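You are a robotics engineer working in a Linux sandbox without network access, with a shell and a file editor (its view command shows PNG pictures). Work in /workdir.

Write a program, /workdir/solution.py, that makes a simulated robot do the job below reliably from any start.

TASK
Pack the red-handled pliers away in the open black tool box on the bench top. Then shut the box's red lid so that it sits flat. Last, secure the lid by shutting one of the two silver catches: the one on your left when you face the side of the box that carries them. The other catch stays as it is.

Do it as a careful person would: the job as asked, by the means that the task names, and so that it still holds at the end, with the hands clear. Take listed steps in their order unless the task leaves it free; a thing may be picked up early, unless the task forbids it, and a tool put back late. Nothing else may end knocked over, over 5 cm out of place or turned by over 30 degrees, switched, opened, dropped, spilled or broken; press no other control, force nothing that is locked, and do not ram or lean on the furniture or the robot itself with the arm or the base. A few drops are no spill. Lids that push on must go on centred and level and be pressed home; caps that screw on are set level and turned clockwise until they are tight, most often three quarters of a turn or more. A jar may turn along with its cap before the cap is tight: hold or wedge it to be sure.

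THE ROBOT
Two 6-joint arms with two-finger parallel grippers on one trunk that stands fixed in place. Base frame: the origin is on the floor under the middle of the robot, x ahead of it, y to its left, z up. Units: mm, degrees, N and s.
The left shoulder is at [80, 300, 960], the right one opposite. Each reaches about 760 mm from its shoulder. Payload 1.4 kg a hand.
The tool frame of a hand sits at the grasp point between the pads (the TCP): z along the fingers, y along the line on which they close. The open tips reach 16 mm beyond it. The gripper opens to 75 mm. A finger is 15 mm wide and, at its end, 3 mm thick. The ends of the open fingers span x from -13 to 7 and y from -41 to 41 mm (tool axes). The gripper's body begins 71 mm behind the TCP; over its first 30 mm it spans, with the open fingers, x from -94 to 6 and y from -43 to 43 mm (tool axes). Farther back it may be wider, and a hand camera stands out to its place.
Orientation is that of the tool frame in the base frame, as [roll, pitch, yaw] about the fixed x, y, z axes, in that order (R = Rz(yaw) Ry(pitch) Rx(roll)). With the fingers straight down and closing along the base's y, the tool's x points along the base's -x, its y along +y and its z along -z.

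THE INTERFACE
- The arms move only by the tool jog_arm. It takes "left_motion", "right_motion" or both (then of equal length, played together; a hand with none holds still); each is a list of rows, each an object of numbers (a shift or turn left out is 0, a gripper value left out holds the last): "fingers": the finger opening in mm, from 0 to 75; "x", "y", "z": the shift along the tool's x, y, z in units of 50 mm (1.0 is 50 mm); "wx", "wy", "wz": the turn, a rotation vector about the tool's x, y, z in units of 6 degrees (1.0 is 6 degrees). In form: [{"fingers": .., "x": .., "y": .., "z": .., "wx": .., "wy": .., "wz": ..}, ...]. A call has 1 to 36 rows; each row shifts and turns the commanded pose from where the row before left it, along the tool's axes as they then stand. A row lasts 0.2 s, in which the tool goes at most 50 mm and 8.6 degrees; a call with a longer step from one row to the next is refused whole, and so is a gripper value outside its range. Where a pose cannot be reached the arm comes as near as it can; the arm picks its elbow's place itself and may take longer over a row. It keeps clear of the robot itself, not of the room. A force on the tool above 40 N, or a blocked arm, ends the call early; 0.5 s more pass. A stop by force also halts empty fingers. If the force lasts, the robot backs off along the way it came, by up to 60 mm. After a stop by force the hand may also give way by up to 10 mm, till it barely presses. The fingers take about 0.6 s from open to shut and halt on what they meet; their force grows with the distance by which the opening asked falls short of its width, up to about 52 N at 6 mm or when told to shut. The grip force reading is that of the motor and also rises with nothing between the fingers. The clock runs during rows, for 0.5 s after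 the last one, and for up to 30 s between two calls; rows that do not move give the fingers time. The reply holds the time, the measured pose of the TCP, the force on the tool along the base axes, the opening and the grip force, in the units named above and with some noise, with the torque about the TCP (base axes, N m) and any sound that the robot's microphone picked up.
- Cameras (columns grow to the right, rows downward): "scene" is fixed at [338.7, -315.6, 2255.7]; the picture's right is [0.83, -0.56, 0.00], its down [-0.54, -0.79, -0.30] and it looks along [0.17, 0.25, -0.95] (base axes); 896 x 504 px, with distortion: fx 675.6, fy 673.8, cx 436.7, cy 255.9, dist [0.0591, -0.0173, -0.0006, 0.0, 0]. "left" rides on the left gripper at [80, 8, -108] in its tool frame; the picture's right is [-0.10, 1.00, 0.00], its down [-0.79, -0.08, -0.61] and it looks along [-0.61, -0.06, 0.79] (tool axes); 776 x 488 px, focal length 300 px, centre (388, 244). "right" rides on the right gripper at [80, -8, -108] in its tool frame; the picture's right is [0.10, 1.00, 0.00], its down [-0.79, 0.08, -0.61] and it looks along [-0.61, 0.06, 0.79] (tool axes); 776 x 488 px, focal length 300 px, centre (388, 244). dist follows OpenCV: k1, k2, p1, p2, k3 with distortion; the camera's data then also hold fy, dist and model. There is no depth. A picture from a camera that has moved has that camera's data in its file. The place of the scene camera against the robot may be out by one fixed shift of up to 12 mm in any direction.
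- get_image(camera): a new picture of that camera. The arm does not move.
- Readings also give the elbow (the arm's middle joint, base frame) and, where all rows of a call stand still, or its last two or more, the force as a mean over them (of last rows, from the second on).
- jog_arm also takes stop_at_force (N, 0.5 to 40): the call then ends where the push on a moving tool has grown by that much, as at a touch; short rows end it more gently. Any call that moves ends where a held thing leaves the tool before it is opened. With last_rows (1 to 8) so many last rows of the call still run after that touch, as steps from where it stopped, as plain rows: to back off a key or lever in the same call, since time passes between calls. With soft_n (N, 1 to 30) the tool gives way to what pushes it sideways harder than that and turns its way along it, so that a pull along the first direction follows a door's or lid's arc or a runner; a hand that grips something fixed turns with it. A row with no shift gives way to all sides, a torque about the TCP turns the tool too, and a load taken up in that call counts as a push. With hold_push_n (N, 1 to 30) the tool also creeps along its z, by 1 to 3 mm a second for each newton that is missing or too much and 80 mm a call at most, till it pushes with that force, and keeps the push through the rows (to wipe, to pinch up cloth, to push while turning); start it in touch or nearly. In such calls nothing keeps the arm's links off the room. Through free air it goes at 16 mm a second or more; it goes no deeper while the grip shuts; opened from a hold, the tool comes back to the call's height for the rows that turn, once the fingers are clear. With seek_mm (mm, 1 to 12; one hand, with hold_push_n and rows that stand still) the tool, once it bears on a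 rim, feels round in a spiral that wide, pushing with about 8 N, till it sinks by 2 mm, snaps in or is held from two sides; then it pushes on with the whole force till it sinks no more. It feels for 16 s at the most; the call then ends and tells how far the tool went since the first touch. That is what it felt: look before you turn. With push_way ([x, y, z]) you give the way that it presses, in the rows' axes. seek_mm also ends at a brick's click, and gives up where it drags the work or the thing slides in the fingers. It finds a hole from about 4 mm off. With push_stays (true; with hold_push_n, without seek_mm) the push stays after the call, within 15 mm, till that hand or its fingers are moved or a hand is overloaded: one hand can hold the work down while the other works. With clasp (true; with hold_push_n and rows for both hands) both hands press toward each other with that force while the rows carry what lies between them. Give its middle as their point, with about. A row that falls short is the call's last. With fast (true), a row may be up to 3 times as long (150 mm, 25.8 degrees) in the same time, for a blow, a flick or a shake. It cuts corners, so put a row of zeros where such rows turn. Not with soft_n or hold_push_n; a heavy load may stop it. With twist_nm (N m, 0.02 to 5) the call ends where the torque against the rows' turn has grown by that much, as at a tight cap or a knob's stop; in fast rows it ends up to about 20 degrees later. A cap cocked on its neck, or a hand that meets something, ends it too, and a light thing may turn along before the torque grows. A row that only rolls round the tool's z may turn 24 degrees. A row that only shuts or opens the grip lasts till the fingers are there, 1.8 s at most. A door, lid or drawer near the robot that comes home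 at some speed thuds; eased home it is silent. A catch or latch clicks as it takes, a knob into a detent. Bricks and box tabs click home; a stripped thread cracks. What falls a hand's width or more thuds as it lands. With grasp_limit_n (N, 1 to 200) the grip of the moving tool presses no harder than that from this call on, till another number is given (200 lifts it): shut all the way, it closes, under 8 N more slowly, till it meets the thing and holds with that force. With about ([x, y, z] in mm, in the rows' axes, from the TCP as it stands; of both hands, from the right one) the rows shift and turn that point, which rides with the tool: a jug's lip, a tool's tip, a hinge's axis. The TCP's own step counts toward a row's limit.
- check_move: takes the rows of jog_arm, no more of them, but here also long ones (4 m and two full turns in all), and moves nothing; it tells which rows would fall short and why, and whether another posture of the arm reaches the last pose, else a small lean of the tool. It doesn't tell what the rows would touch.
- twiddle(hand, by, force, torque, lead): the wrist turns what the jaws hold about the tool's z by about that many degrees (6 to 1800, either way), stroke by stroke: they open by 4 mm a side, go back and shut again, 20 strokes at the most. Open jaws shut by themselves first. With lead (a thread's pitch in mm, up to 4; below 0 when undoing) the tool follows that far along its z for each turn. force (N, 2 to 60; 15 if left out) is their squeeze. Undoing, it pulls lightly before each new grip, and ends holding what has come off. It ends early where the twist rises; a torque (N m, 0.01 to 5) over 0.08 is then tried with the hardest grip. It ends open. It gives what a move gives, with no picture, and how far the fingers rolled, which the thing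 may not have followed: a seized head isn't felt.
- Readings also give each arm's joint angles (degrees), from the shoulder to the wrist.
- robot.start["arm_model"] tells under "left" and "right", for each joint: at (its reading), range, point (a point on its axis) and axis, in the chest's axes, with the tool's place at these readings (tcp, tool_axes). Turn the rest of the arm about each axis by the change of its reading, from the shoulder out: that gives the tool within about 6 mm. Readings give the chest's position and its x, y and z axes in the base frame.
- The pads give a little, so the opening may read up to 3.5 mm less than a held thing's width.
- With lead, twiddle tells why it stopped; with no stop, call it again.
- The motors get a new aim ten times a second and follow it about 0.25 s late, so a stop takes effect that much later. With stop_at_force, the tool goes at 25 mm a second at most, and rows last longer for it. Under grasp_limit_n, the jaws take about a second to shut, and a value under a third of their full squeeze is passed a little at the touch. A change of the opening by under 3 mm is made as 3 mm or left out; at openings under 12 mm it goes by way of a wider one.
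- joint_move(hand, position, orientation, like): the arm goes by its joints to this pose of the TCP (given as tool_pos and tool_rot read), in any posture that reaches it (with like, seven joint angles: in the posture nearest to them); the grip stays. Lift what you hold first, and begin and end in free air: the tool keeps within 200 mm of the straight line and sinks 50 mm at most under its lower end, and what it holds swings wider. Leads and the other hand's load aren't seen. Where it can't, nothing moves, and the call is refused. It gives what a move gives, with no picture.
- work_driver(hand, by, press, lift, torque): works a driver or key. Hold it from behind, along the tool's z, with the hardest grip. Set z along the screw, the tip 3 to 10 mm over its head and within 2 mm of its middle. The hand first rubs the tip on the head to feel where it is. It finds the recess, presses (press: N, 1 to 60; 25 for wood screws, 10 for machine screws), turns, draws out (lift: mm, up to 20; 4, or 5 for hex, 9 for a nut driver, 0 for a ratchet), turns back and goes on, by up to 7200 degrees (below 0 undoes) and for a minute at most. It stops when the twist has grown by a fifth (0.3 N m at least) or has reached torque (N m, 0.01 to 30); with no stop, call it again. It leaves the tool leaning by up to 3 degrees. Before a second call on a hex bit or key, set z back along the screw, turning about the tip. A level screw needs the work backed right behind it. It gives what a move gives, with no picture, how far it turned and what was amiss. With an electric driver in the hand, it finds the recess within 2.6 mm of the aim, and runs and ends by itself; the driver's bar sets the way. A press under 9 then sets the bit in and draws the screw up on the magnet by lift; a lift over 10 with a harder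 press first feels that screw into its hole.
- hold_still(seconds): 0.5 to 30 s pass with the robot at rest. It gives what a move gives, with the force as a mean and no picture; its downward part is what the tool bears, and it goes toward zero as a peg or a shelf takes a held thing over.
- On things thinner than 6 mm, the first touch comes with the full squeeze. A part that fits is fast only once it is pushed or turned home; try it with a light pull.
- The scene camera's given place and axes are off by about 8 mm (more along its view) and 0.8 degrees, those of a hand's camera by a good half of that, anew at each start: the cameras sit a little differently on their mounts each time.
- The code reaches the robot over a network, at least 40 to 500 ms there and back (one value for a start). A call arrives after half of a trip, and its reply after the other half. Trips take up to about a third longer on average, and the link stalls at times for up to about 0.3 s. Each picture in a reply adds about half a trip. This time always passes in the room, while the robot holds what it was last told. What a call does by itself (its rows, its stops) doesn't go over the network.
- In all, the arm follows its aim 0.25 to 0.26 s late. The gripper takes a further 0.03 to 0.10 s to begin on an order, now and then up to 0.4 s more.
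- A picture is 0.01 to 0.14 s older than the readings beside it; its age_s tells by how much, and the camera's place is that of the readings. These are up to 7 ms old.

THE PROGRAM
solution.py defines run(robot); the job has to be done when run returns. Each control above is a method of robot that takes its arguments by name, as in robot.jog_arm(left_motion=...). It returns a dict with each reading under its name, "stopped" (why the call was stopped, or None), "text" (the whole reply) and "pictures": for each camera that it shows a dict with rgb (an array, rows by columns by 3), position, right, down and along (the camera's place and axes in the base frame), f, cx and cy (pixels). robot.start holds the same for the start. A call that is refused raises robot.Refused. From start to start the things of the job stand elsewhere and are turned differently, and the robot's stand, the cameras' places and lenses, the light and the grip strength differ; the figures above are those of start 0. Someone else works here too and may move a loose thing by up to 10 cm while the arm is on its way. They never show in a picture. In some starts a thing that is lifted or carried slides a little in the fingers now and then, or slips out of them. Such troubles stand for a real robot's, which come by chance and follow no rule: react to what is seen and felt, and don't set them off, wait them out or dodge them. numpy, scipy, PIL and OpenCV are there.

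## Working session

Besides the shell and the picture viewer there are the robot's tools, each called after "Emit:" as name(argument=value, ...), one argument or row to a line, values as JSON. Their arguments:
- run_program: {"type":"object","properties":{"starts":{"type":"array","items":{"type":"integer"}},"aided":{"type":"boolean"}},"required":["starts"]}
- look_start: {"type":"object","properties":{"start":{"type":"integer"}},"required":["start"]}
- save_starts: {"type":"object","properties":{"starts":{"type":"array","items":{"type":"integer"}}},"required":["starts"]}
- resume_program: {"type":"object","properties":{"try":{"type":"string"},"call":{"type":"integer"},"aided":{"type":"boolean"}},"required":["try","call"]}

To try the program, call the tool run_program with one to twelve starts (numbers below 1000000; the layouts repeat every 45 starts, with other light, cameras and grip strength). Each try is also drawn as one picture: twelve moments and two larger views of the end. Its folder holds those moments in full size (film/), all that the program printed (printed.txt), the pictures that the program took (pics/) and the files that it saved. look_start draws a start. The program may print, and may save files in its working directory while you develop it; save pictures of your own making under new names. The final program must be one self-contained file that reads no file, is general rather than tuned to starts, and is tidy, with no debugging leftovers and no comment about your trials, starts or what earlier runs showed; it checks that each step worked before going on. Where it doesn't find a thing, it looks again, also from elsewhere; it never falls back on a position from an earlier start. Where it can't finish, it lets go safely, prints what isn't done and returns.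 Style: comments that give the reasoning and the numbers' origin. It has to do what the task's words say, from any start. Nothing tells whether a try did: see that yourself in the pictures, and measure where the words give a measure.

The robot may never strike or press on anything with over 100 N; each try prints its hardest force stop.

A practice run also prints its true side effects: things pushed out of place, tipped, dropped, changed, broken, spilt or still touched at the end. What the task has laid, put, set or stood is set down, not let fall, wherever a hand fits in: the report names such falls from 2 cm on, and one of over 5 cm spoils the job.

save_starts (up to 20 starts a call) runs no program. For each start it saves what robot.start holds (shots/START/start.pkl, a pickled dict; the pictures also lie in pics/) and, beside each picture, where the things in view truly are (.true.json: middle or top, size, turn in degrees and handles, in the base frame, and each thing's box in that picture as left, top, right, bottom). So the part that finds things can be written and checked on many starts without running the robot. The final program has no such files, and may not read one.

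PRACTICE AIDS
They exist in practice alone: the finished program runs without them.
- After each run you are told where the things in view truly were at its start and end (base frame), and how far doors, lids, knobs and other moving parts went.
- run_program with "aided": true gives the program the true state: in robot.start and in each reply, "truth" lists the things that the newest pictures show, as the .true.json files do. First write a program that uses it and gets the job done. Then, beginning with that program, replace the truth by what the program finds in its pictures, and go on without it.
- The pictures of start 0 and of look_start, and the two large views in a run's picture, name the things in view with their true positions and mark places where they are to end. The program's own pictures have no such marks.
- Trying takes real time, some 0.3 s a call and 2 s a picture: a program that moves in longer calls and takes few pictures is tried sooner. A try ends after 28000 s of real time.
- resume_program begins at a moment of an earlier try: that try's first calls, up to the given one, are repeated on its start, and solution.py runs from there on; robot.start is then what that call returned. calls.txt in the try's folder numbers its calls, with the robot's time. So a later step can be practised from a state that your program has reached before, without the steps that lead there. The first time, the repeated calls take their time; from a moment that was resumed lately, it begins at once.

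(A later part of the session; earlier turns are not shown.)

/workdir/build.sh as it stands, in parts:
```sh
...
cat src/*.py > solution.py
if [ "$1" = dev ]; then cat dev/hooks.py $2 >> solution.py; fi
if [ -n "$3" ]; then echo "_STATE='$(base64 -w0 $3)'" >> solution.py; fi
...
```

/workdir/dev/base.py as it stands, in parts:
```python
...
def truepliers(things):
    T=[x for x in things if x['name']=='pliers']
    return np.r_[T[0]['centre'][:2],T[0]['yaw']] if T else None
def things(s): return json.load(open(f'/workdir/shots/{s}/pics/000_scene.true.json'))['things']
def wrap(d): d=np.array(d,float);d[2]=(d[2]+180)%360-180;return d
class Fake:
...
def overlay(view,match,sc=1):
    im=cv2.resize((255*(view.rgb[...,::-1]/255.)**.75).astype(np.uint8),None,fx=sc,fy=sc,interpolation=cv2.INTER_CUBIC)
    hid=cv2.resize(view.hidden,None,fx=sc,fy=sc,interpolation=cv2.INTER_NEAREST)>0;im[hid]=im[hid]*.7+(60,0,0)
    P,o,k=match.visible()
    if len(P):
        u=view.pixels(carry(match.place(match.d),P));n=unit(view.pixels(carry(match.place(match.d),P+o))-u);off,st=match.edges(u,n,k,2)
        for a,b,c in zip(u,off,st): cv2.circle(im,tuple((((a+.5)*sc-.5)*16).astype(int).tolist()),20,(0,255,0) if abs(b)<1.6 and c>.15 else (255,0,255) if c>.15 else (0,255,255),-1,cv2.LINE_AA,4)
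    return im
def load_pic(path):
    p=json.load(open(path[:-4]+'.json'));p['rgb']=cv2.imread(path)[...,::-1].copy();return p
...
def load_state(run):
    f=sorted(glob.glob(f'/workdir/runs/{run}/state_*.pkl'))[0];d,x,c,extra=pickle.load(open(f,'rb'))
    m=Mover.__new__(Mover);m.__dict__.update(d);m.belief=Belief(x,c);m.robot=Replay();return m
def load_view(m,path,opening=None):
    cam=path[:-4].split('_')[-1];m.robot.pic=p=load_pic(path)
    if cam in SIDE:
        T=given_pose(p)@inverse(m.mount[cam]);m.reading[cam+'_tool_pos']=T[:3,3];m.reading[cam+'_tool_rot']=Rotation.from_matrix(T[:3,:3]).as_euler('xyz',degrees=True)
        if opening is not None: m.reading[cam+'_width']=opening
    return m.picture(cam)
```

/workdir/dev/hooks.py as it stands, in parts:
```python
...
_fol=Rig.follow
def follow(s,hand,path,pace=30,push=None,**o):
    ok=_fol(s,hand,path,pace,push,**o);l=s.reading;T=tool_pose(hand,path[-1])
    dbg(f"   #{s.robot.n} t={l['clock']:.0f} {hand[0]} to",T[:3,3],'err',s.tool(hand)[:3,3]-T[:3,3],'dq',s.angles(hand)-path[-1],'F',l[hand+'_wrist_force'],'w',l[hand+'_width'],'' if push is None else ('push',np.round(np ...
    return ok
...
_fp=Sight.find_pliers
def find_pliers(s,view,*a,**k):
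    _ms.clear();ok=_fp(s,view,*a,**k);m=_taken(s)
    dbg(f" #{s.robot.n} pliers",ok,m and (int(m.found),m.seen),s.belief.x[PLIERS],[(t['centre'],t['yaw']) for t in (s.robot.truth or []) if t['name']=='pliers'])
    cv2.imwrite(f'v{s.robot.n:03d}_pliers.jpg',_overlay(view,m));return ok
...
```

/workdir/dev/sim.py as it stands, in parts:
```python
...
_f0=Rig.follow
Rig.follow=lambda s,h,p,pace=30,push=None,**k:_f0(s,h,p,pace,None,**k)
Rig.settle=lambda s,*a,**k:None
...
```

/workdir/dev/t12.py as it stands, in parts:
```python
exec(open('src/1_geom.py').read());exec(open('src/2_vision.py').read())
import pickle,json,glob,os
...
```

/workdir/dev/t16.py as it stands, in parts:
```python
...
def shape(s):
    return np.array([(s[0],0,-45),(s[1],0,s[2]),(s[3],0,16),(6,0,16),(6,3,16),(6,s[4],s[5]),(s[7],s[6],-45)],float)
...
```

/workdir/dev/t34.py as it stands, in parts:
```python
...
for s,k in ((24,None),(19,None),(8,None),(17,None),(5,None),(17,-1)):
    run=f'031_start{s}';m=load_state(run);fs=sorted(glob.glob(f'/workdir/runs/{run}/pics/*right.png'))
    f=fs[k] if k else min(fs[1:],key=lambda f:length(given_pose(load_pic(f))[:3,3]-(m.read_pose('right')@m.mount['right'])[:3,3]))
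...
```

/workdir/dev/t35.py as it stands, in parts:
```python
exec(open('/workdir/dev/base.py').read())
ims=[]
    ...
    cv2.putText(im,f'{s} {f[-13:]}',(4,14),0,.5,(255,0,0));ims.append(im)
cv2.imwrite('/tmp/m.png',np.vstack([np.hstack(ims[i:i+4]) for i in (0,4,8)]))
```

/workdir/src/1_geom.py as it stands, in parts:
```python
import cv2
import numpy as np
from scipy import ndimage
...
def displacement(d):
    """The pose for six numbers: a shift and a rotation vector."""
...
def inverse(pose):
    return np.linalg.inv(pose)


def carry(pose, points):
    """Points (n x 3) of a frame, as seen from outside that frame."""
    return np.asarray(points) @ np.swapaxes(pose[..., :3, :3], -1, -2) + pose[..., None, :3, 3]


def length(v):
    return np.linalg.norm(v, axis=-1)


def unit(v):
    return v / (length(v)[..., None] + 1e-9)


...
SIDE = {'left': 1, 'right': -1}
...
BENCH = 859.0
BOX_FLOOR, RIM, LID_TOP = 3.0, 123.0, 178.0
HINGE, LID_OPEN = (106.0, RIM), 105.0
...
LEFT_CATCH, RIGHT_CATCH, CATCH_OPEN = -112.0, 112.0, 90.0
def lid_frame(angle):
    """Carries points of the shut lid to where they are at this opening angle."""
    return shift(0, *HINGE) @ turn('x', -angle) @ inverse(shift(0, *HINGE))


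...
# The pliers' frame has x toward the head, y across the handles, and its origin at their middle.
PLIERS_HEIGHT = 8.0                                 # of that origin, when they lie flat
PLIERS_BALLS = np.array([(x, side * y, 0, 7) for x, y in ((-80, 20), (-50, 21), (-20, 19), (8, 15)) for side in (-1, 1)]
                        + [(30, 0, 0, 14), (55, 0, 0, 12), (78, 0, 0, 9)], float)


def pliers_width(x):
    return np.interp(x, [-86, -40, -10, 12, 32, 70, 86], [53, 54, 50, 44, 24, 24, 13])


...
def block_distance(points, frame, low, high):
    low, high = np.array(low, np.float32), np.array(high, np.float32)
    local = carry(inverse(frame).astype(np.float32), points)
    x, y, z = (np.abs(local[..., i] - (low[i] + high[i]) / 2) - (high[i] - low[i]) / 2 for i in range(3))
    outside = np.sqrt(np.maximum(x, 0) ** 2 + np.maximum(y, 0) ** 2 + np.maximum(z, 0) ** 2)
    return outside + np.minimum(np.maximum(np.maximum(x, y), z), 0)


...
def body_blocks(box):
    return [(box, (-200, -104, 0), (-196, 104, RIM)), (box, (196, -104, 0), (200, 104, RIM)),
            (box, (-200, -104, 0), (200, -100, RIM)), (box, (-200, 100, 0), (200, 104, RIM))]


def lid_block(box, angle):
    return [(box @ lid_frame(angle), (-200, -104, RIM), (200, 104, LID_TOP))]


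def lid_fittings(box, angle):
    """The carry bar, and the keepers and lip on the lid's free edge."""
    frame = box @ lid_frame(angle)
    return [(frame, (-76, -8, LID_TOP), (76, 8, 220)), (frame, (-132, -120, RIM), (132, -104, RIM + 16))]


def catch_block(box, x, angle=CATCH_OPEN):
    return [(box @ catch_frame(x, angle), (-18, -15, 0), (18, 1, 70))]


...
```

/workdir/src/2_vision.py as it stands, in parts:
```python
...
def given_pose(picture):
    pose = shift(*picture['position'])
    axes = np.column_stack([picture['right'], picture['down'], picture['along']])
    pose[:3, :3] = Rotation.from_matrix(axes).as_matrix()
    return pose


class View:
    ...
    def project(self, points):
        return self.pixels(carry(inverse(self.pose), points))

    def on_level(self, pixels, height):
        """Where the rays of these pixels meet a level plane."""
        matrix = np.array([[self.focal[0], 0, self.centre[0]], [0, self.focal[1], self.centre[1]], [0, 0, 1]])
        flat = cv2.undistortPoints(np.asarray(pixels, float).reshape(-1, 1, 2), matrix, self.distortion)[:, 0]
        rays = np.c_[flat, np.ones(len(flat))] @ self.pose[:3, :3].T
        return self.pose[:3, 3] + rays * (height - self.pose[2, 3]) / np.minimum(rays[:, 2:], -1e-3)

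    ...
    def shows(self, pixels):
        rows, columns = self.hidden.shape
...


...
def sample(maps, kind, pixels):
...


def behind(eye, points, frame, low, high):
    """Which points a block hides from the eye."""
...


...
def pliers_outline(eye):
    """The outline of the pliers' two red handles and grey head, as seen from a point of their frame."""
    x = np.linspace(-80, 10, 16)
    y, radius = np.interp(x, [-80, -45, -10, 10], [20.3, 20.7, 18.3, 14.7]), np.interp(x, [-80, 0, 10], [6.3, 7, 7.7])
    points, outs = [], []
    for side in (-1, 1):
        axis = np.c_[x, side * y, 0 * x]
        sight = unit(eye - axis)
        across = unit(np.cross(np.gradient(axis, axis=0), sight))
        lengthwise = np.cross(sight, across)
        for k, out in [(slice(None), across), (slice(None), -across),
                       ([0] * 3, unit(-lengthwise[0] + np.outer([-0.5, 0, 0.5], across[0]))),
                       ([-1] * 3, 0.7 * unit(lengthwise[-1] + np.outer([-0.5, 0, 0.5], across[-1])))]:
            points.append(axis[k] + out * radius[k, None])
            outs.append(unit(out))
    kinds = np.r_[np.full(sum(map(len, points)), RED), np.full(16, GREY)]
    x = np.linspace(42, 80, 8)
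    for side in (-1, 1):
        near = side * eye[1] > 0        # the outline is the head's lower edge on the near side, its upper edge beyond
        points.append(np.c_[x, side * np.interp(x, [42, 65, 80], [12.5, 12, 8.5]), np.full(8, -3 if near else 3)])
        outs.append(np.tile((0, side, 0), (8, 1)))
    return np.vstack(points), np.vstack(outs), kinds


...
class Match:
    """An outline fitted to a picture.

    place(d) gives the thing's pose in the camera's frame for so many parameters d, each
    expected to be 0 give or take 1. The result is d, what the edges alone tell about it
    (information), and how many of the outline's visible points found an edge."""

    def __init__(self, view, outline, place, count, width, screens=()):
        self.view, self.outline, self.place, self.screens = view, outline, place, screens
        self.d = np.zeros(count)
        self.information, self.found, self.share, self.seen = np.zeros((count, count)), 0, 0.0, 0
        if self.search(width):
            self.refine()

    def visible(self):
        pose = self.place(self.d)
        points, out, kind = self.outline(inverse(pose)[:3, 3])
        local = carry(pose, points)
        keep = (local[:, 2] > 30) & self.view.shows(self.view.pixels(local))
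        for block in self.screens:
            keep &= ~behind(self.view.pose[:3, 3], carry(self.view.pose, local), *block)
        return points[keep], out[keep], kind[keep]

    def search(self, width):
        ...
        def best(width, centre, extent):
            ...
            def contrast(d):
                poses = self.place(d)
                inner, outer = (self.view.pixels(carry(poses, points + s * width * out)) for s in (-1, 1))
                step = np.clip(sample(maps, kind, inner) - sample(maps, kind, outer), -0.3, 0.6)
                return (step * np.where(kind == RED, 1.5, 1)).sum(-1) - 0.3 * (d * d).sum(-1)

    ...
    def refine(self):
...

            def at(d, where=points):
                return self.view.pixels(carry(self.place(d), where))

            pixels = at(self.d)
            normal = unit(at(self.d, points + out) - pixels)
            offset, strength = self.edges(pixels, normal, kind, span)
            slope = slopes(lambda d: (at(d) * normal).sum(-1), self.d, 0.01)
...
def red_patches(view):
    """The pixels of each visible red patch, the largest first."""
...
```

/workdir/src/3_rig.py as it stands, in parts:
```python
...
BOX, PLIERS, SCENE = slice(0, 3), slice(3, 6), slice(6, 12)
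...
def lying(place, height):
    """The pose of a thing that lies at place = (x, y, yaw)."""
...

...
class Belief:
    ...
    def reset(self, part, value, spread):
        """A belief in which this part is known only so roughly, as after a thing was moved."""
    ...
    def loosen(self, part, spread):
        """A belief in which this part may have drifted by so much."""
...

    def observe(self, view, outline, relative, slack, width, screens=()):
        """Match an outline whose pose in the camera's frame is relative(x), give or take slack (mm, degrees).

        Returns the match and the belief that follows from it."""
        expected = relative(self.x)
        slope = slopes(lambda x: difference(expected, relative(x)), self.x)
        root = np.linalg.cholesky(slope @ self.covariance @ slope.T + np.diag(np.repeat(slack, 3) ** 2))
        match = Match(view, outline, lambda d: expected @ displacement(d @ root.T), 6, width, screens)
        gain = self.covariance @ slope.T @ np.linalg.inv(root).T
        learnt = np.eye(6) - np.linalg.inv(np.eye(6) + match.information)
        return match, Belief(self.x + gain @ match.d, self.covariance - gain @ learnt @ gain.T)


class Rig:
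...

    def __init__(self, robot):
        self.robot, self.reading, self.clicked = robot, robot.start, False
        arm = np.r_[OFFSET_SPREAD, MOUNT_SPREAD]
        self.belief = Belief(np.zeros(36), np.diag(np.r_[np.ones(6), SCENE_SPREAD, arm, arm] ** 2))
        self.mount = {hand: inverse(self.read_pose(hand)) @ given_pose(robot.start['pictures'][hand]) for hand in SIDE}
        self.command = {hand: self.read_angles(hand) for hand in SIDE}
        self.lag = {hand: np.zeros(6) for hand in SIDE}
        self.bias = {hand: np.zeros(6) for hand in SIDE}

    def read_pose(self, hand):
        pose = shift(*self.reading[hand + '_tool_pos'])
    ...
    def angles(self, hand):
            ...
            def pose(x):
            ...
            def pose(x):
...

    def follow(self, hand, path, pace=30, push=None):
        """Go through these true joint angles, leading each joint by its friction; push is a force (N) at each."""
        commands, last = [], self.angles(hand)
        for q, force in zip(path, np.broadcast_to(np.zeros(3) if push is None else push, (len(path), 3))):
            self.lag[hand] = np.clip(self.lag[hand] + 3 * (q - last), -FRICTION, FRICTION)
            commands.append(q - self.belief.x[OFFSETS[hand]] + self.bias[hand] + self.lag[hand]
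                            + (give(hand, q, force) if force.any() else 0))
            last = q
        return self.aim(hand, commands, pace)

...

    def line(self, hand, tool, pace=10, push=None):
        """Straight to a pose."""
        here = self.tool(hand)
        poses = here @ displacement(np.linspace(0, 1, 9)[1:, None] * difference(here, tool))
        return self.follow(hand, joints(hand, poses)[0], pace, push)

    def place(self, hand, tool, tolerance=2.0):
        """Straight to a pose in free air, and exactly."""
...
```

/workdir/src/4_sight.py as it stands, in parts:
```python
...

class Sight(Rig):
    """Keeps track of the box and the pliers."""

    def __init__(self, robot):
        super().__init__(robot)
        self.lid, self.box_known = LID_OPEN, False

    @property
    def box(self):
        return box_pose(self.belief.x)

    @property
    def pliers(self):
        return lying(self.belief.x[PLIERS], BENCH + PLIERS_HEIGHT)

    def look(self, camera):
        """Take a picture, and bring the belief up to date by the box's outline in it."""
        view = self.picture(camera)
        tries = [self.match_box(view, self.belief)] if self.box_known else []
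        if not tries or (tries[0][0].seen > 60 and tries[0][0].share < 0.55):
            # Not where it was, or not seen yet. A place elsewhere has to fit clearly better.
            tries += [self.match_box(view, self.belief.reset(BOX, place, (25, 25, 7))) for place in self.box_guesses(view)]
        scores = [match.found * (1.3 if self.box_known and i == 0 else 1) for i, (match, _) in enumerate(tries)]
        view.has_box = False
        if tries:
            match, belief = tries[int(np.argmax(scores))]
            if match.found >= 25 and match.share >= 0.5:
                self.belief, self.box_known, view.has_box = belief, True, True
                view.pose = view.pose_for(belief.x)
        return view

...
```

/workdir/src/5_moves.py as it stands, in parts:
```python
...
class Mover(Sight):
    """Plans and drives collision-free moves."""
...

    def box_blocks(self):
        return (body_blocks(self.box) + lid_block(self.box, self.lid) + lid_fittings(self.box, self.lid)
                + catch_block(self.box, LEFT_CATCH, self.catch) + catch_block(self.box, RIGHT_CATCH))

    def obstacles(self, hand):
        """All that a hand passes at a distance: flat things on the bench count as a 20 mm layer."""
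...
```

```bash
cd /workdir; grep -v " truth " runs/032_start16/dbg.txt | sed -e "s/'foot_top_z.*tcp/tcp/; s/'centre': //; s/dq \[[^]]*\]//; s/  */ /g" | cut -c1-130 | head -40; sed -n 15,24p runs/031_start16/calls.txt
```

```text
 #1 grip right (75,) {} -> 75.1 0.1
[[ -19.8 42. 46.9 74. 74.1 21.3 521.8 -401.3 989.1 962.5]
 [ -18.8 40.2 51. 70.9 75.3 18.3 520.8 -398.4 983.2 957.5]
 [ -17.9 38.4 55.1 67.8 76.4 15.3 519.3 -395.5 977.2 952.4]
 [ -16.9 36.6 59.2 64.8 77.6 12.3 517.4 -392.6 971.1 947.5]
 [ -16. 34.8 63.4 61.7 78.8 9.3 515. -389.6 965.1 942.6]
 [ -15. 33. 67.5 58.6 80. 6.3 512.2 -386.8 959. 937.7]
 [ -14.1 31.2 71.6 55.6 81.2 3.3 508.9 -383.9 952.8 933. ]
 [ -13.1 29.4 75.7 52.5 82.4 0.4 505.2 -381.2 946.7 928.4]
 [ -12.2 27.6 79.8 49.4 83.6 -2.6 501.1 -378.5 940.7 923.9]
 [ -11.2 25.7 83.9 46.4 84.8 -5.6 496.5 -375.8 934.7 919.5]
 [ -10.3 23.9 88.1 43.3 86. -8.6 491.5 -373.3 928.7 915.2]]
 PL {[578.0, -380.0, 868.0], 'yaw': -1.0, 'tilt': 1, tcp [ 521.8 -401.3 989.1]
 #3 t=40 r to [ 520.8 -398.4 983.2] err [-0.4 -0.5 -5.7] F [6.5, -4.1, 1.4] w 75.1 
 PL {[578.0, -380.0, 868.0], 'yaw': -1.0, 'tilt': 1, tcp [ 520.4 -398.9 977.5]
 #5 t=42 r to [ 519.3 -395.5 977.2] err [ 0.3 0.3 -4.1] F [6.1, -2.4, 2.3] w 75.1 
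 PL {[578.0, -380.0, 868.0], 'yaw': -1.0, 'tilt': 1, tcp [ 519.5 -395.2 973.1]
 #7 t=44 r to [ 517.4 -392.6 971.1] err [ 0.9 -1.7 -3.6] F [6.3, -3.6, 2.3] w 75.1 
 PL {[578.0, -380.0, 868.0], 'yaw': -1.0, 'tilt': 1, tcp [ 518.3 -394.2 967.6]
 #9 t=46 r to [ 515. -389.6 965.1] err [ 1.3 -0.9 -3.4] F [4.4, -1.9, 1.9] w 75.1 
 PL {[578.0, -380.0, 868.0], 'yaw': -1.0, 'tilt': 1, tcp [ 516.3 -390.5 961.6]
 #11 t=47 r to [ 512.2 -386.8 959. ] err [ 0.2 0. -3.9] F [10.0, -3.8, 3.3] w 75.1 
 PL {[578.0, -380.0, 868.0], 'yaw': -1.0, 'tilt': 1, tcp [ 512.3 -386.8 955.1]
 #13 t=49 r to [ 508.9 -383.9 952.8] err [-0.1 -0.7 -3.9] F [4.8, -1.9, 1.1] w 75.1 
 PL {[578.0, -380.0, 868.0], 'yaw': -1.0, 'tilt': 1, tcp [ 508.8 -384.6 948.9]
 #15 t=51 r to [ 505.2 -381.2 946.7] err [-0.1 -1.1 -3.5] F [5.2, -0.9, 0.7] w 75.1 
 PL {[578.0, -380.0, 868.0], 'yaw': -1.0, 'tilt': 1, tcp [ 505.1 -382.3 943.3]
 #17 t=53 r to [ 501.1 -378.5 940.7] err [ 0.4 -0.3 -3.3] F [5.3, -1.8, 1.0] w 75.1 
 PL {[578.0, -380.0, 868.0], 'yaw': -1.0, 'tilt': 1, tcp [ 501.5 -378.8 937.4]
 #19 t=54 r to [ 496.5 -375.8 934.7] err [-0.5 -1.1 -3.4] F [4.6, -2.1, 1.0] w 75.1 
 PL {[658.0, -386.0, 868.0], 'yaw': 81.0, 'tilt': 1, tcp [ 496.1 -376.9 931.3]
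 #21 t=56 r to [ 491.5 -373.3 928.7] err [-0. -0.7 -2.3] F [5.1, -1.9, 1.5] w 75.1 
 PL {[658.0, -386.0, 868.0], 'yaw': 81.0, 'tilt': 1, tcp [ 491.5 -374. 926.3]
 PL {[658.0, -386.0, 868.0], 'yaw': 81.0, 'tilt': 1, tcp [ 491.5 -374. 926.3]
 PL {[658.0, -386.0, 868.0], 'yaw': 81.0, 'tilt': 1, tcp [ 491.5 -374. 926.3]
 PL {[658.0, -386.0, 868.0], 'yaw': 81.0, 'tilt': 1, tcp [ 491.5 -374. 926.3]
15 35.7 s jog_arm
16 35.9 s get_image
17 37.0 s get_image
18 38.4 s jog_arm
19 41.2 s jog_arm
20 41.4 s get_image
21 45.1 s jog_arm
22 46.6 s jog_arm
23 48.5 s jog_arm
24 49.9 s jog_arm
```

```bash
cd /workdir
python3 - <<'E'
import re
def sub(f,a,b,n=1):
    s=open(f).read();assert s.count(a)>=1,(f,a);open(f,'w').write(s.replace(a,b,n))
g='src/1_geom.py'
sub(g,'''PLIERS_HEIGHT = 8.0                                 # of that origin, when they lie flat
PLIERS_BALLS = np.array([(x, side * y, 0, 7) for x, y in ((-80, 20), (-50, 21), (-20, 19), (8, 15)) for side in (-1, 1)]
                        + [(30, 0, 0, 14), (55, 0, 0, 12), (78, 0, 0, 9)], float)


def pliers_width(x):
    return np.interp(x, [-86, -40, -10, 12, 32, 70, 86], [53, 54, 50, 44, 24, 24, 13])
''','''PLIERS_HEIGHT, PIVOT = 8.0, 46.0                    # of that origin, when they lie flat; the rivet's x
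PLIERS_WEIGHT = np.array([0, 0, 2.0])               # N, going by the arm's sag
PLIERS_BALLS = np.array([(x, side * y, 0, 7) for side in (-1, 1) for x, y in
                         ((-80, 20), (-58, 21), (-36, 20), (-14, 19), (8, 15), (34, 6), (56, 5), (79, 1))], float)


def spread_out(points, spread):
    """Where points of the shut pliers are when the handles stand open by this angle."""
    x, y = points[:, 0] - PIVOT, points[:, 1]
    angle = np.radians(np.asarray(spread)[..., None] / 2) * np.sign(x * y)
    return np.stack([PIVOT + x * np.cos(angle) - y * np.sin(angle), x * np.sin(angle) + y * np.cos(angle), points[:, 2] + 0 * angle], -1)


def pliers_width(x, spread=0.0):
    return np.interp(x, [-86, -40, -10, 12, 32, 70, 86], [53, 54, 50, 44, 24, 24, 13]) + np.abs(x - PIVOT) * np.radians(spread)
''')
v='src/2_vision.py'
sub(v,'''    x = np.linspace(42, 80, 8)
    for side in (-1, 1):
        near = side * eye[1] > 0        # the outline is the head's lower edge on the near side, its upper edge beyond
        points.append(np.c_[x, side * np.interp(x, [42, 65, 80], [12.5, 12, 8.5]), np.full(8, -3 if near else 3)])
''','''    x = np.linspace(50, 82, 8)
    for side in (-1, 1):                # the jaws' flanks mirror the bench, so only their face shows grey
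        points.append(np.c_[x, side * np.interp(x, [68, 86], [12, 6]), np.full(8, 5.5 * np.sign(eye[2]))])
''')
sub(v,'''    expected to be 0 give or take 1. The result is d, what the edges alone tell about it
    (information), and how many of the outline's visible points found an edge."""

    def __init__(self, view, outline, place, count, width, screens=()):
        self.view, self.outline, self.place, self.screens = view, outline, place, screens
''','''    expected to be 0 give or take 1; bend(d, points) gives its shape. The result is d, what the edges
    alone tell about it (information), and how many of the outline's visible points found an edge."""

    def __init__(self, view, outline, place, bend, count, width, screens):
        self.view, self.outline, self.place, self.bend, self.screens = view, outline, place, bend, screens
''')
sub(v,'''        local = carry(pose, points)
        keep = (local''','''        local = carry(pose, self.bend(self.d, points))
        keep = (local''')
sub(v,'''                poses = self.place(d)
                inner, outer = (self.view.pixels(carry(poses, points + s * width * out)) for s in (-1, 1))
''','''                poses, bent = self.place(d), self.bend(d, points)
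                inner, outer = (self.view.pixels(carry(poses, bent + s * width * out)) for s in (-1, 1))
''')
sub(v,'''            def at(d, where=points):
                return self.view.pixels(carry(self.place(d), where))

            pixels = at(self.d)
            normal = unit(at(self.d, points + out) - pixels)
''','''            def at(d, aside=0):
                return self.view.pixels(carry(self.place(d), self.bend(d, points) + aside))

            pixels = at(self.d)
            normal = unit(at(self.d, out) - pixels)
''')
r='src/3_rig.py'
sub(r,'''    def observe(self, view, outline, relative, slack, width, screens=()):
        """Match an outline whose pose in the camera's frame is relative(x), give or take slack (mm, degrees).

        Returns the match and the belief that follows from it."""''','''    def observe(self, view, outline, relative, slack, width, screens=(), bend=lambda d, points: points):
        """Match an outline whose pose in the camera's frame is relative(x), give or take slack (mm, degrees).

        A seventh parameter is left to bend it. Returns the match and the belief that follows from it."""''')
sub(r,'''lambda d: expected @ displacement(d @ root.T), 6, width, screens)''','''lambda d: expected @ displacement(d[..., :6] @ root.T), bend, 7, width, screens)''')
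sub(r,'''np.linalg.inv(np.eye(6) + match.information)
        return match, Belief(self.x + gain @ match.d, ''','''np.linalg.inv(np.eye(7) + match.information)[:6, :6]
        return match, Belief(self.x + gain @ match.d[:6], ''')
sub(r,'''        self.bias = {hand: np.zeros(6) for hand in SIDE}
''','''        self.bias = {hand: np.zeros(6) for hand in SIDE}
        self.load = {hand: None for hand in SIDE}   # the pliers' pose in the tool's frame, while it holds them
''')
sub(r,'''    def follow(self, hand, path, pace=30, push=None):
        """Go through these true joint angles, leading each joint by its friction; push is a force (N) at each."""
        commands, last = [], self.angles(hand)
        for q, force in zip(path, np.broadcast_to(np.zeros(3) if push is None else push, (len(path), 3))):
''','''    def follow(self, hand, path, pace=30, push=(0, 0, 0)):
        """Go through these true joint angles, leading each joint by its friction; push is a force (N) at each."""
        commands, last = [], self.angles(hand)
        for q, force in zip(path, np.broadcast_to(push + PLIERS_WEIGHT * (self.load[hand] is not None), (len(path), 3))):
''')
sub(r,"def line(self, hand, tool, pace=10, push=None):","def line(self, hand, tool, pace=10, push=(0, 0, 0)):")
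m='src/5_moves.py'
sub(m,'''    def __init__(self, robot):
        super().__init__(robot)
        self.load = {hand: None for hand in SIDE}   # the pliers' pose in the tool's frame, while it holds them
        self.catch = CATCH_OPEN

    def box_blocks(self):
        return (body_blocks(self.box) + lid_block(self.box, self.lid) + lid_fittings(self.box, self.lid)
                + catch_block(self.box, LEFT_CATCH, self.catch) + catch_block(self.box, RIGHT_CATCH))

''','')
s=open('src/4_sight.py').read()
s=s.replace('''class Sight(Rig):
    """Keeps track of the box and the pliers."""

    def __init__(self, robot):
        super().__init__(robot)
        self.lid, self.box_known = LID_OPEN, False
''','''CELL = 4.0      # of a map of the bench within the right arm's reach, at the height of flat things
CELLS = np.stack(np.meshgrid(np.arange(420, 920, CELL), np.arange(-760, 200, CELL), BENCH + 6, indexing='ij'), -1)[:, :, 0]


class Sight(Rig):
    """Keeps track of the box, the pliers and what lies about them."""

    def __init__(self, robot):
        super().__init__(robot)
        self.lid, self.catch, self.box_known = LID_OPEN, CATCH_OPEN, False
        self.spread, self.pliers_known = 0.0, False
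        self.clutter = np.zeros(CELLS.shape[:2], bool)
''')
s=s.replace('''    def look(self, camera):''','''    def box_blocks(self):
        return (body_blocks(self.box) + lid_block(self.box, self.lid) + lid_fittings(self.box, self.lid)
                + catch_block(self.box, LEFT_CATCH, self.catch) + catch_block(self.box, RIGHT_CATCH))

    def look(self, camera):''',1)
s=s[:s.index('    def find_pliers')]+'''    def match_pliers(self, view, belief, pose, slack, spread):
        """As Belief.observe, for pliers at pose(x) that stand open by about so much; the match tells by how much."""
        match, belief = belief.observe(view, pliers_outline, lambda x: inverse(view.pose_for(x)) @ pose(x), slack, 3,
                                       self.box_blocks(), lambda d, points: spread_out(points, spread + 5 * d[..., 6]))
        match.spread = max(0.0, spread + 5 * match.d[6])
        match.good = match.found >= 35 and match.share > 0.62
        return match, belief

    def pliers_guesses(self, view, height, inside):
        """Places and spreads to try, from each red patch that may be a handle."""
        lid = (self.box @ lid_frame(self.lid), (-212, -125, RIM - 12), (212, 116, LID_TOP + 12))
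        for patch in red_patches(view):
            spots = view.on_level(patch, height)
            spots = spots[~behind(view.pose[:3, 3], spots, *lid)]
            if len(spots) < 0.7 * len(patch):
                continue
            x, y, _ = middle = (np.percentile(spots, 5, 0) + np.percentile(spots, 95, 0)) / 2
            in_box = block_distance(middle[None], self.box, (-200, -104, 0), (200, 104, RIM))[0] < 0
            if in_box == inside and 440 < x < 950 and -750 < y < 450:
                # Its long axis gives that handle's direction, but not its sign, nor which handle it is.
                axis = np.linalg.eigh(np.cov(spots[:, :2].T))[1][:, 1]
                guesses = []
                for flip, side, spread in itertools.product((0, 180), (-1, 1), (0, 24)):
                    yaw = np.degrees(np.arctan2(axis[1], axis[0])) + flip + side * (spread / 2 + 3)
                    handle = spread_out(np.array([(-35, 19 * side, 0)]), spread)
                    guesses.append(((*carry(lying((x, y, yaw), 0), -handle)[0, :2], yaw), spread))
                yield guesses

    def find_pliers(self, view, inside=False):
        """Search a view for the pliers, lying on the bench or else inside the box."""
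        height = BENCH + PLIERS_HEIGHT + inside * BOX_FLOOR

        def attempt(belief, spread):
            return self.match_pliers(view, belief, lambda x: lying(x[PLIERS], height), (1.0, 0.5), spread)

        tries = [attempt(self.belief.loosen(PLIERS, (4, 4, 2)), self.spread)] if self.pliers_known and not inside else []
        for guesses in itertools.islice(self.pliers_guesses(view, height, inside), 4):
            if any(match.good and match.share > 0.8 for match, _ in tries):
                break
            tries += [attempt(self.belief.reset(PLIERS, place, (12, 12, 6)), spread) for place, spread in guesses]
        tries = [(match, belief) for match, belief in tries if match.good]
        if tries:
            match, self.belief = max(tries, key=lambda pair: pair[0].found)
            self.spread, self.pliers_known = match.spread, True
            view.pose = view.pose_for(self.belief.x)
            self.note_clutter(view)
        return bool(tries)

    def note_clutter(self, view):
        """Map the sharp edges on the bench: those of other things, and its own. Stains and shadows are softer."""
        light, square = np.log(view.rgb + 15), np.ones((5, 5), np.uint8)
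        sharp = (cv2.dilate(light, square) - cv2.erode(light, square)).max(-1) > 0.27
        hidden = cv2.dilate(view.hidden, square, iterations=10) > 0
        eye, points = view.pose[:3, 3], CELLS.reshape(-1, 3)
        pixels = view.project(points)
        seen = view.shows(pixels) & (sample(hidden[None], 0, pixels.round()) == 0) & (unit(eye - points)[:, 2] > 0.6)
        for frame, low, high in self.box_blocks() + [(self.box, (-200, -104, 0), (200, 104, RIM))]:
            seen &= ~behind(eye, points, frame, np.subtract(low, 15), np.add(high, 15))
        own = carry(self.pliers, spread_out(PLIERS_BALLS[:, :3], self.spread))
        self.clutter.flat[seen] = sample(sharp[None], 0, pixels[seen].round())
        self.clutter.flat[length(points[:, None] - own).min(1) < 22] = False

    def free_room(self, points):
        """How far these points are, over the bench, from anything on that map."""
        distance = np.minimum(ndimage.distance_transform_edt(~self.clutter) * CELL, 50) if self.clutter.any() else np.full(self.clutter.shape, 50.0)
        return ndimage.map_coordinates(distance, np.moveaxis(points - CELLS[0, 0], -1, 0)[:2] / CELL, order=1, mode='nearest')
'''
open('src/4_sight.py','w').write(s)
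sub(g,'import cv2\n','import itertools\n\nimport cv2\n')
for f in ('dev/hooks.py',):
    sub(f,"def follow(s,hand,path,pace=30,push=None,**o):","def follow(s,hand,path,pace=30,push=(0,0,0),**o):")
    sub(f,"'' if push is None else","'' if not np.any(push) else")
    sub(f,"u=view.pixels(carry(match.place(match.d),P));n=","P=match.bend(match.d,P);u=view.pixels(carry(match.place(match.d),P));n=")
    sub(f,"m and (int(m.found),m.seen),s.belief.x[PLIERS],","m and (int(m.found),m.seen),'tries',len(_ms),s.belief.x[PLIERS],round(s.spread),")
sub('dev/base.py',"u=view.pixels(carry(match.place(match.d),P));n=","P=match.bend(match.d,P);u=view.pixels(carry(match.place(match.d),P));n=")
sub('dev/base.py',"m=Mover.__new__(Mover);m.__dict__.update(d)","m=Mover.__new__(Mover);m.spread=0.;m.pliers_known=False;m.clutter=np.zeros(CELLS.shape[:2],bool);m.__dict__.update(d)")
sub('dev/sim.py',"push=None,**k:_f0(s,h,p,pace,None,**k)","push=None,**k:_f0(s,h,p,pace,(0,0,0),**k)\nPLIERS_WEIGHT=0*PLIERS_WEIGHT")
E
cat > dev/t36.py <<'E'
exec(open('/workdir/dev/base.py').read())
ims=[]
for s in map(int,sys.argv[1:]):
    run=f'031_start{s}';m=load_state(run);fs=sorted(glob.glob(f'/workdir/runs/{run}/pics/*.png'))
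    last=None
    for f in fs:
        if int(f.split('/')[-1][:3])<18 or 'left' in f or 'scene' in f: continue
        v=load_view(m,f,75);
        if last is not None and length(v.pose[:3,3]-last)<3: continue
        last=v.pose[:3,3];h=v.pose[2,3]-BENCH
        if h<70: continue
        ms=[];o=m.match_pliers
        def mp(*a): r=o(*a);ms.append(r);return r
        m.match_pliers=mp;t=time.time();ok=m.find_pliers(v);del m.match_pliers
        b=max(ms,key=lambda r:r[0].found)[0] if ms else None
        print(s,f[-13:],'h',round(h),ok,b and (int(b.found),b.seen),sorted([int(r[0].found) for r in ms])[::-1][:5],m.belief.x[PLIERS],round(m.spread),round(time.time()-t,1))
E
OMP_NUM_THREADS=1 timeout 550 python3 dev/t36.py 16 17 5
```

```text
16 020_right.png h 212 True (85, 91) [85, 85, 85, 44, 35] [ 571.9 -371.2  359.4] 0 1.4
16 025_right.png h 131 True (59, 75) [59, 58, 38, 37, 36] [ 639.3 -377.1   65.4] 24 2.7
16 031_right.png h 80 True (53, 68) [53, 53, 51, 37, 34] [ 639.8 -377.1   65.2] 24 2.6
16 037_right.png h 165 True (66, 80) [66, 58, 38, 34, 34] [ 635.7 -382.6   68.6] 26 1.7
16 047_right.png h 239 True (89, 92) [89] [ 635.2 -380.9   68.7] 26 0.2
16 052_right.png h 130 True (62, 74) [62] [ 635.5 -382.7   68.9] 26 0.2
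16 057_right.png h 82 True (49, 62) [49, 48, 47, 31, 30] [ 640.7 -378.2   63.3] 23 3.8
16 063_right.png h 162 True (76, 84) [76, 72, 59, 48, 33] [ 630.1 -373.8   53.8] 1 1.6
16 073_right.png h 232 True (89, 92) [89] [ 634.4 -380.    64.9] 22 0.2
16 078_right.png h 130 True (63, 78) [63, 61, 60, 60, 45] [ 632.1 -378.1   62.6] 9 2.7
16 084_right.png h 91 True (54, 67) [54, 38, 35, 35, 30] [ 635.8 -381.3   67.8] 25 1.5
16 090_right.png h 160 True (82, 89) [82] [ 636.1 -380.7   68.8] 26 0.2
16 100_right.png h 225 True (88, 92) [88] [ 636.  -379.5   71. ] 22 0.2
16 105_right.png h 130 True (67, 81) [67, 65, 64, 64, 33] [ 635.5 -381.8   69.8] 21 1.6
16 113_right.png h 82 True (56, 69) [56, 55, 37, 36, 34] [ 636.8 -380.7   70.8] 22 1.5
16 118_right.png h 151 False (29, 88) [29, 18, 18, 16, 16] [ 636.8 -380.7   70.8] 22 4.2
16 127_right.png h 212 True (80, 92) [80, 80, 80, 34, 33] [ 606.1 -396.8    5.4] 4 1.6
16 131_right.png h 131 True (57, 70) [57] [ 606.5 -399.7    5. ] 4 0.2
16 137_right.png h 79 True (51, 66) [51, 51, 50, 50, 49] [ 606.7 -399.6    3.4] 4 2.7
16 142_right.png h 151 True (51, 60) [51, 50, 49, 23, 22] [ 603.9 -381.7   21.8] 0 1.4
16 151_right.png h 216 True (85, 92) [85] [ 600.7 -383.3   14.5] 13 0.3
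17 018_right.png h 387 False None [] [ 728.1 -238.    44.8] 0 0.0
17 020_right.png h 444 False None [] [ 728.1 -238.    44.8] 0 0.0
17 024_right.png h 370 False None [] [ 728.1 -238.    44.8] 0 0.0
17 031_right.png h 247 True (81, 92) [81, 80, 75, 43, 41] [ 727.6 -237.6   45.4] 1 1.5
17 056_right.png h 240 True (81, 87) [81, 80, 80, 46, 42] [ 716.7 -245.    56. ] 0 1.7
17 081_right.png h 241 True (74, 87) [74, 73, 33, 33, 24] [ 700.8 -252.6   85.6] 26 1.7
5 020_right.png h 230 True (80, 92) [80, 80, 79, 42, 40] [ 598.2 -208.4   60.8] 0 1.5
5 026_right.png h 136 True (80, 92) [80] [ 600.2 -209.5   60.7] 0 0.3
5 031_right.png h 84 True (73, 92) [73, 72, 72, 72, 72] [ 601.2 -211.6   60.8] 0 3.1
5 036_right.png h 162 False (22, 77) [22, 22, 22, 21, 21] [ 601.2 -211.6   60.8] 0 2.7
5 046_right.png h 240 True (75, 86) [75] [ 603.3 -209.5   60. ] 0 0.3
5 051_right.png h 138 True (78, 92) [78] [ 602.3 -209.7   59.6] 0 0.3
5 058_right.png h 84 True (75, 92) [75] [ 602.2 -208.2   60. ] 0 0.3
5 063_right.png h 154 False (21, 80) [21, 21, 18, 17, 17] [ 602.2 -208.2   60. ] 0 3.0
5 073_right.png h 233 True (78, 91) [78] [ 598.6 -209.4   59.9] 0 0.3
5 079_right.png h 137 True (69, 84) [69] [ 599.7 -206.6   60.3] 0 0.2
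5 089_right.png h 82 True (64, 83) [64, 64, 63, 63, 63] [ 599.5 -208.    60.5] 1 3.1
5 094_right.png h 150 False (32, 92) [32, 32, 22, 21, 17] [ 599.5 -208.    60.5] 1 3.4
5 104_right.png h 232 True (73, 84) [73, 73, 30, 24, 19] [ 554.3 -170.1   51.7] 0 1.8
5 109_right.png h 83 True (61, 78) [61, 60, 60, 60, 60] [ 558.9 -163.2   52.4] 1 3.6
5 120_right.png h 110 False (29, 90) [29, 28, 27, 26, 24] [ 558.9 -163.2   52.4] 1 3.4
5 129_right.png h 230 True (67, 73) [67, 67, 67, 54, 36] [ 551.5 -172.4   51.1] 0 1.8
5 134_right.png h 79 True (51, 68) [51, 51, 51, 50, 50] [ 554.9 -162.9   51.5] 0 3.7
5 146_right.png h 114 False (31, 84) [31, 30, 29, 26, 24] [ 554.9 -162.9   51.5] 0 3.6
5 155_right.png h 240 True (72, 78) [72, 72, 71, 58, 37] [ 544.5 -172.7   49.8] 0 1.9
```

```bash
cd /workdir; python3 - <<'E'
f='src/4_sight.py';s=open(f).read()
s=s.replace('''        tries = [(match, belief) for match, belief in tries if match.good]
        if tries:
            match, self.belief = max(tries, key=lambda pair: pair[0].found)
''','''        tries = [(match, belief) for match, belief in tries if match.good]
        if tries:       # of those that fit about equally well, the earliest
            most = max(match.found for match, _ in tries)
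            match, self.belief = next(pair for pair in tries if pair[0].found > 0.92 * most)
''')
open(f,'w').write(s)
E
cat > dev/t37.py <<'E'
exec(open('/workdir/dev/base.py').read())
from multiprocessing import Pool
def draw(m,v,label):
    u=v.project(CELLS.reshape(-1,3)).reshape(CELLS.shape[:2]+(2,)).astype(np.float32)
    im=cv2.remap(np.clip(v.rgb[...,::-1],0,255).astype(np.uint8),u[...,0],u[...,1],cv2.INTER_LINEAR)
    im[m.clutter]=(255,0,0);im=np.ascontiguousarray(im[::-1,::-1]);im=cv2.resize(im,None,fx=1.3,fy=1.3,interpolation=cv2.INTER_NEAREST)
    cv2.putText(im,label,(2,12),0,.45,(0,255,255));return im
def one(s):
    m=Mover(Fake(s));v=m.look('scene');ok=m.find_pliers(v);tp=truepliers(things(s))
    return draw(m,v,f'{s} {ok}'),(s,ok,None if tp is None else wrap(m.belief.x[PLIERS]-tp).round(),round(m.spread))
with Pool(2) as P: R=P.map(one,range(30))
print([(r[1][0],r[1][1],r[1][2][2],r[1][3]) for r in R if not r[1][1] or abs(r[1][2][2])>3 or r[1][3]>2])
ims=[r[0] for r in R]
for s in (16,24,5,17,19):
    run=f'031_start{s}';m=load_state(run);fs=sorted(glob.glob(f'/workdir/runs/{run}/pics/*right.png'))
    f=min(fs[1:],key=lambda f:length(given_pose(load_pic(f))[:3,3]-(m.read_pose('right')@m.mount['right'])[:3,3]))
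    v=load_view(m,f);m.find_pliers(v);ims.append(draw(m,v,f'{s} hand'))
cv2.imwrite('/tmp/m.png',np.vstack([np.hstack(ims[i:i+5]) for i in range(0,35,5)]))
E
OMP_NUM_THREADS=1 timeout 550 python3 dev/t37.py
```

```text
[]
```

View /tmp/m.png

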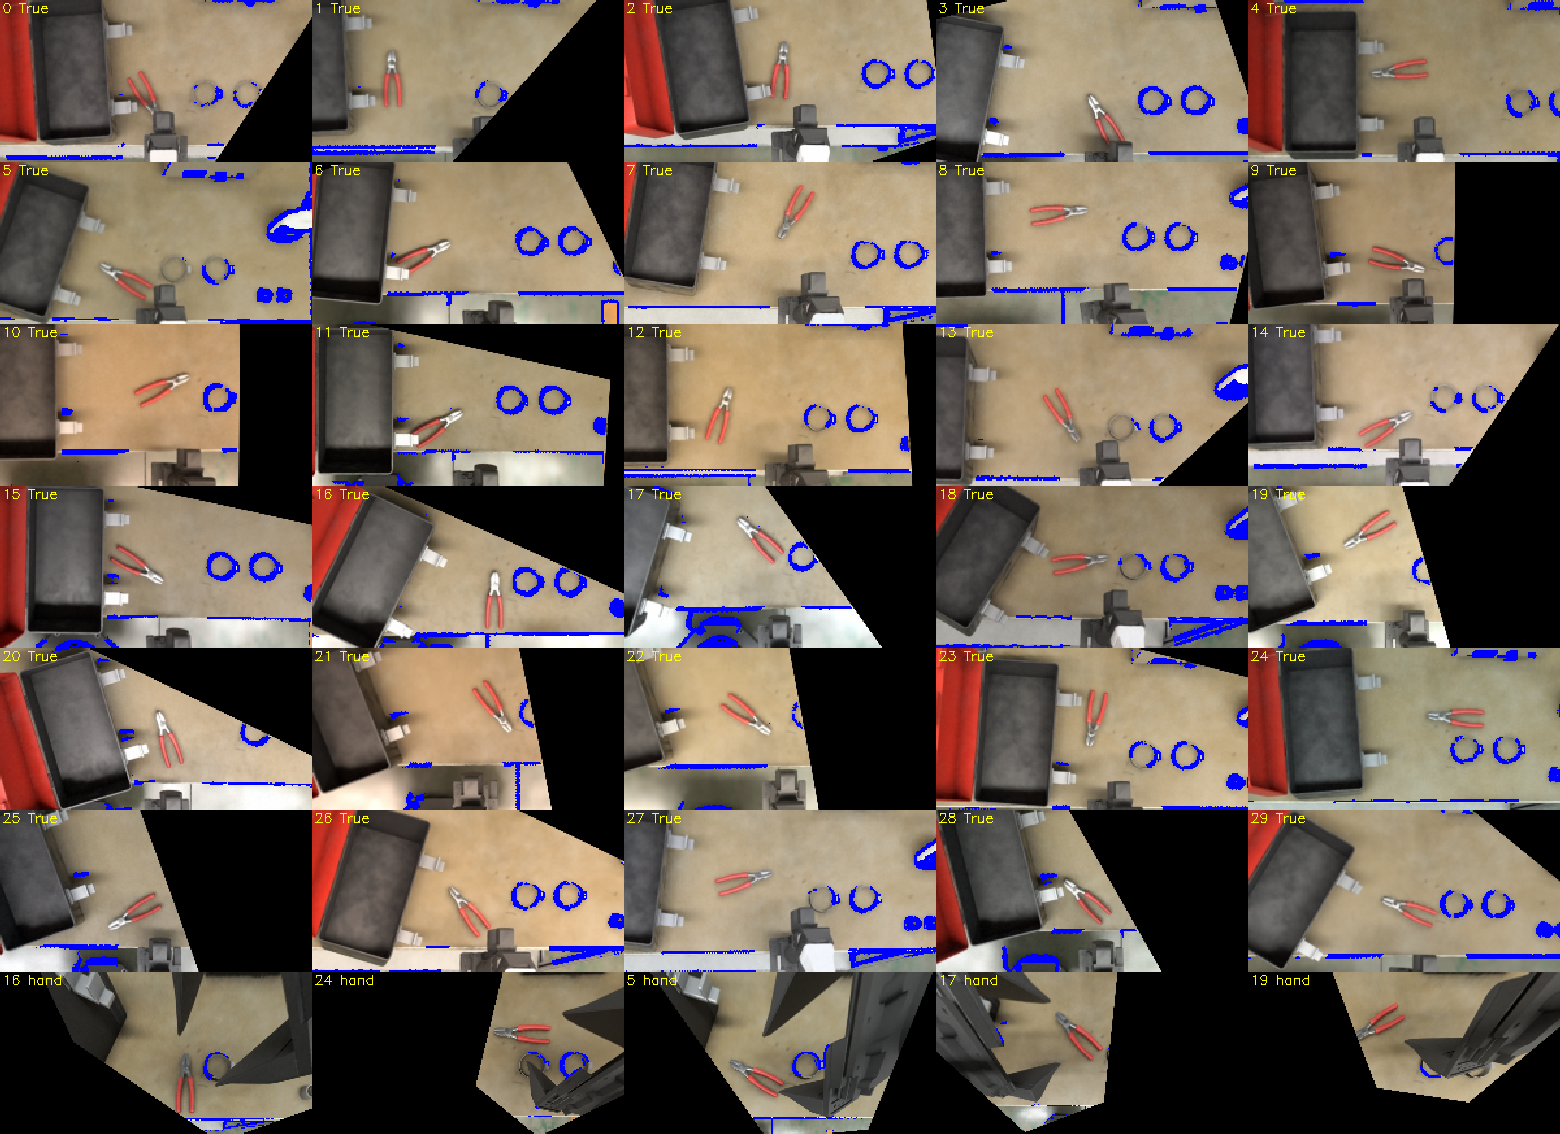

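```bash
cd /workdir; ls src; wc -l src/*.py
```

```text
1_geom.py
2_vision.py
3_rig.py
4_sight.py
5_moves.py
7_lid.py
  271 src/1_geom.py
  251 src/2_vision.py
  202 src/3_rig.py
  135 src/4_sight.py
  120 src/5_moves.py
  213 src/7_lid.py
 1192 total
```

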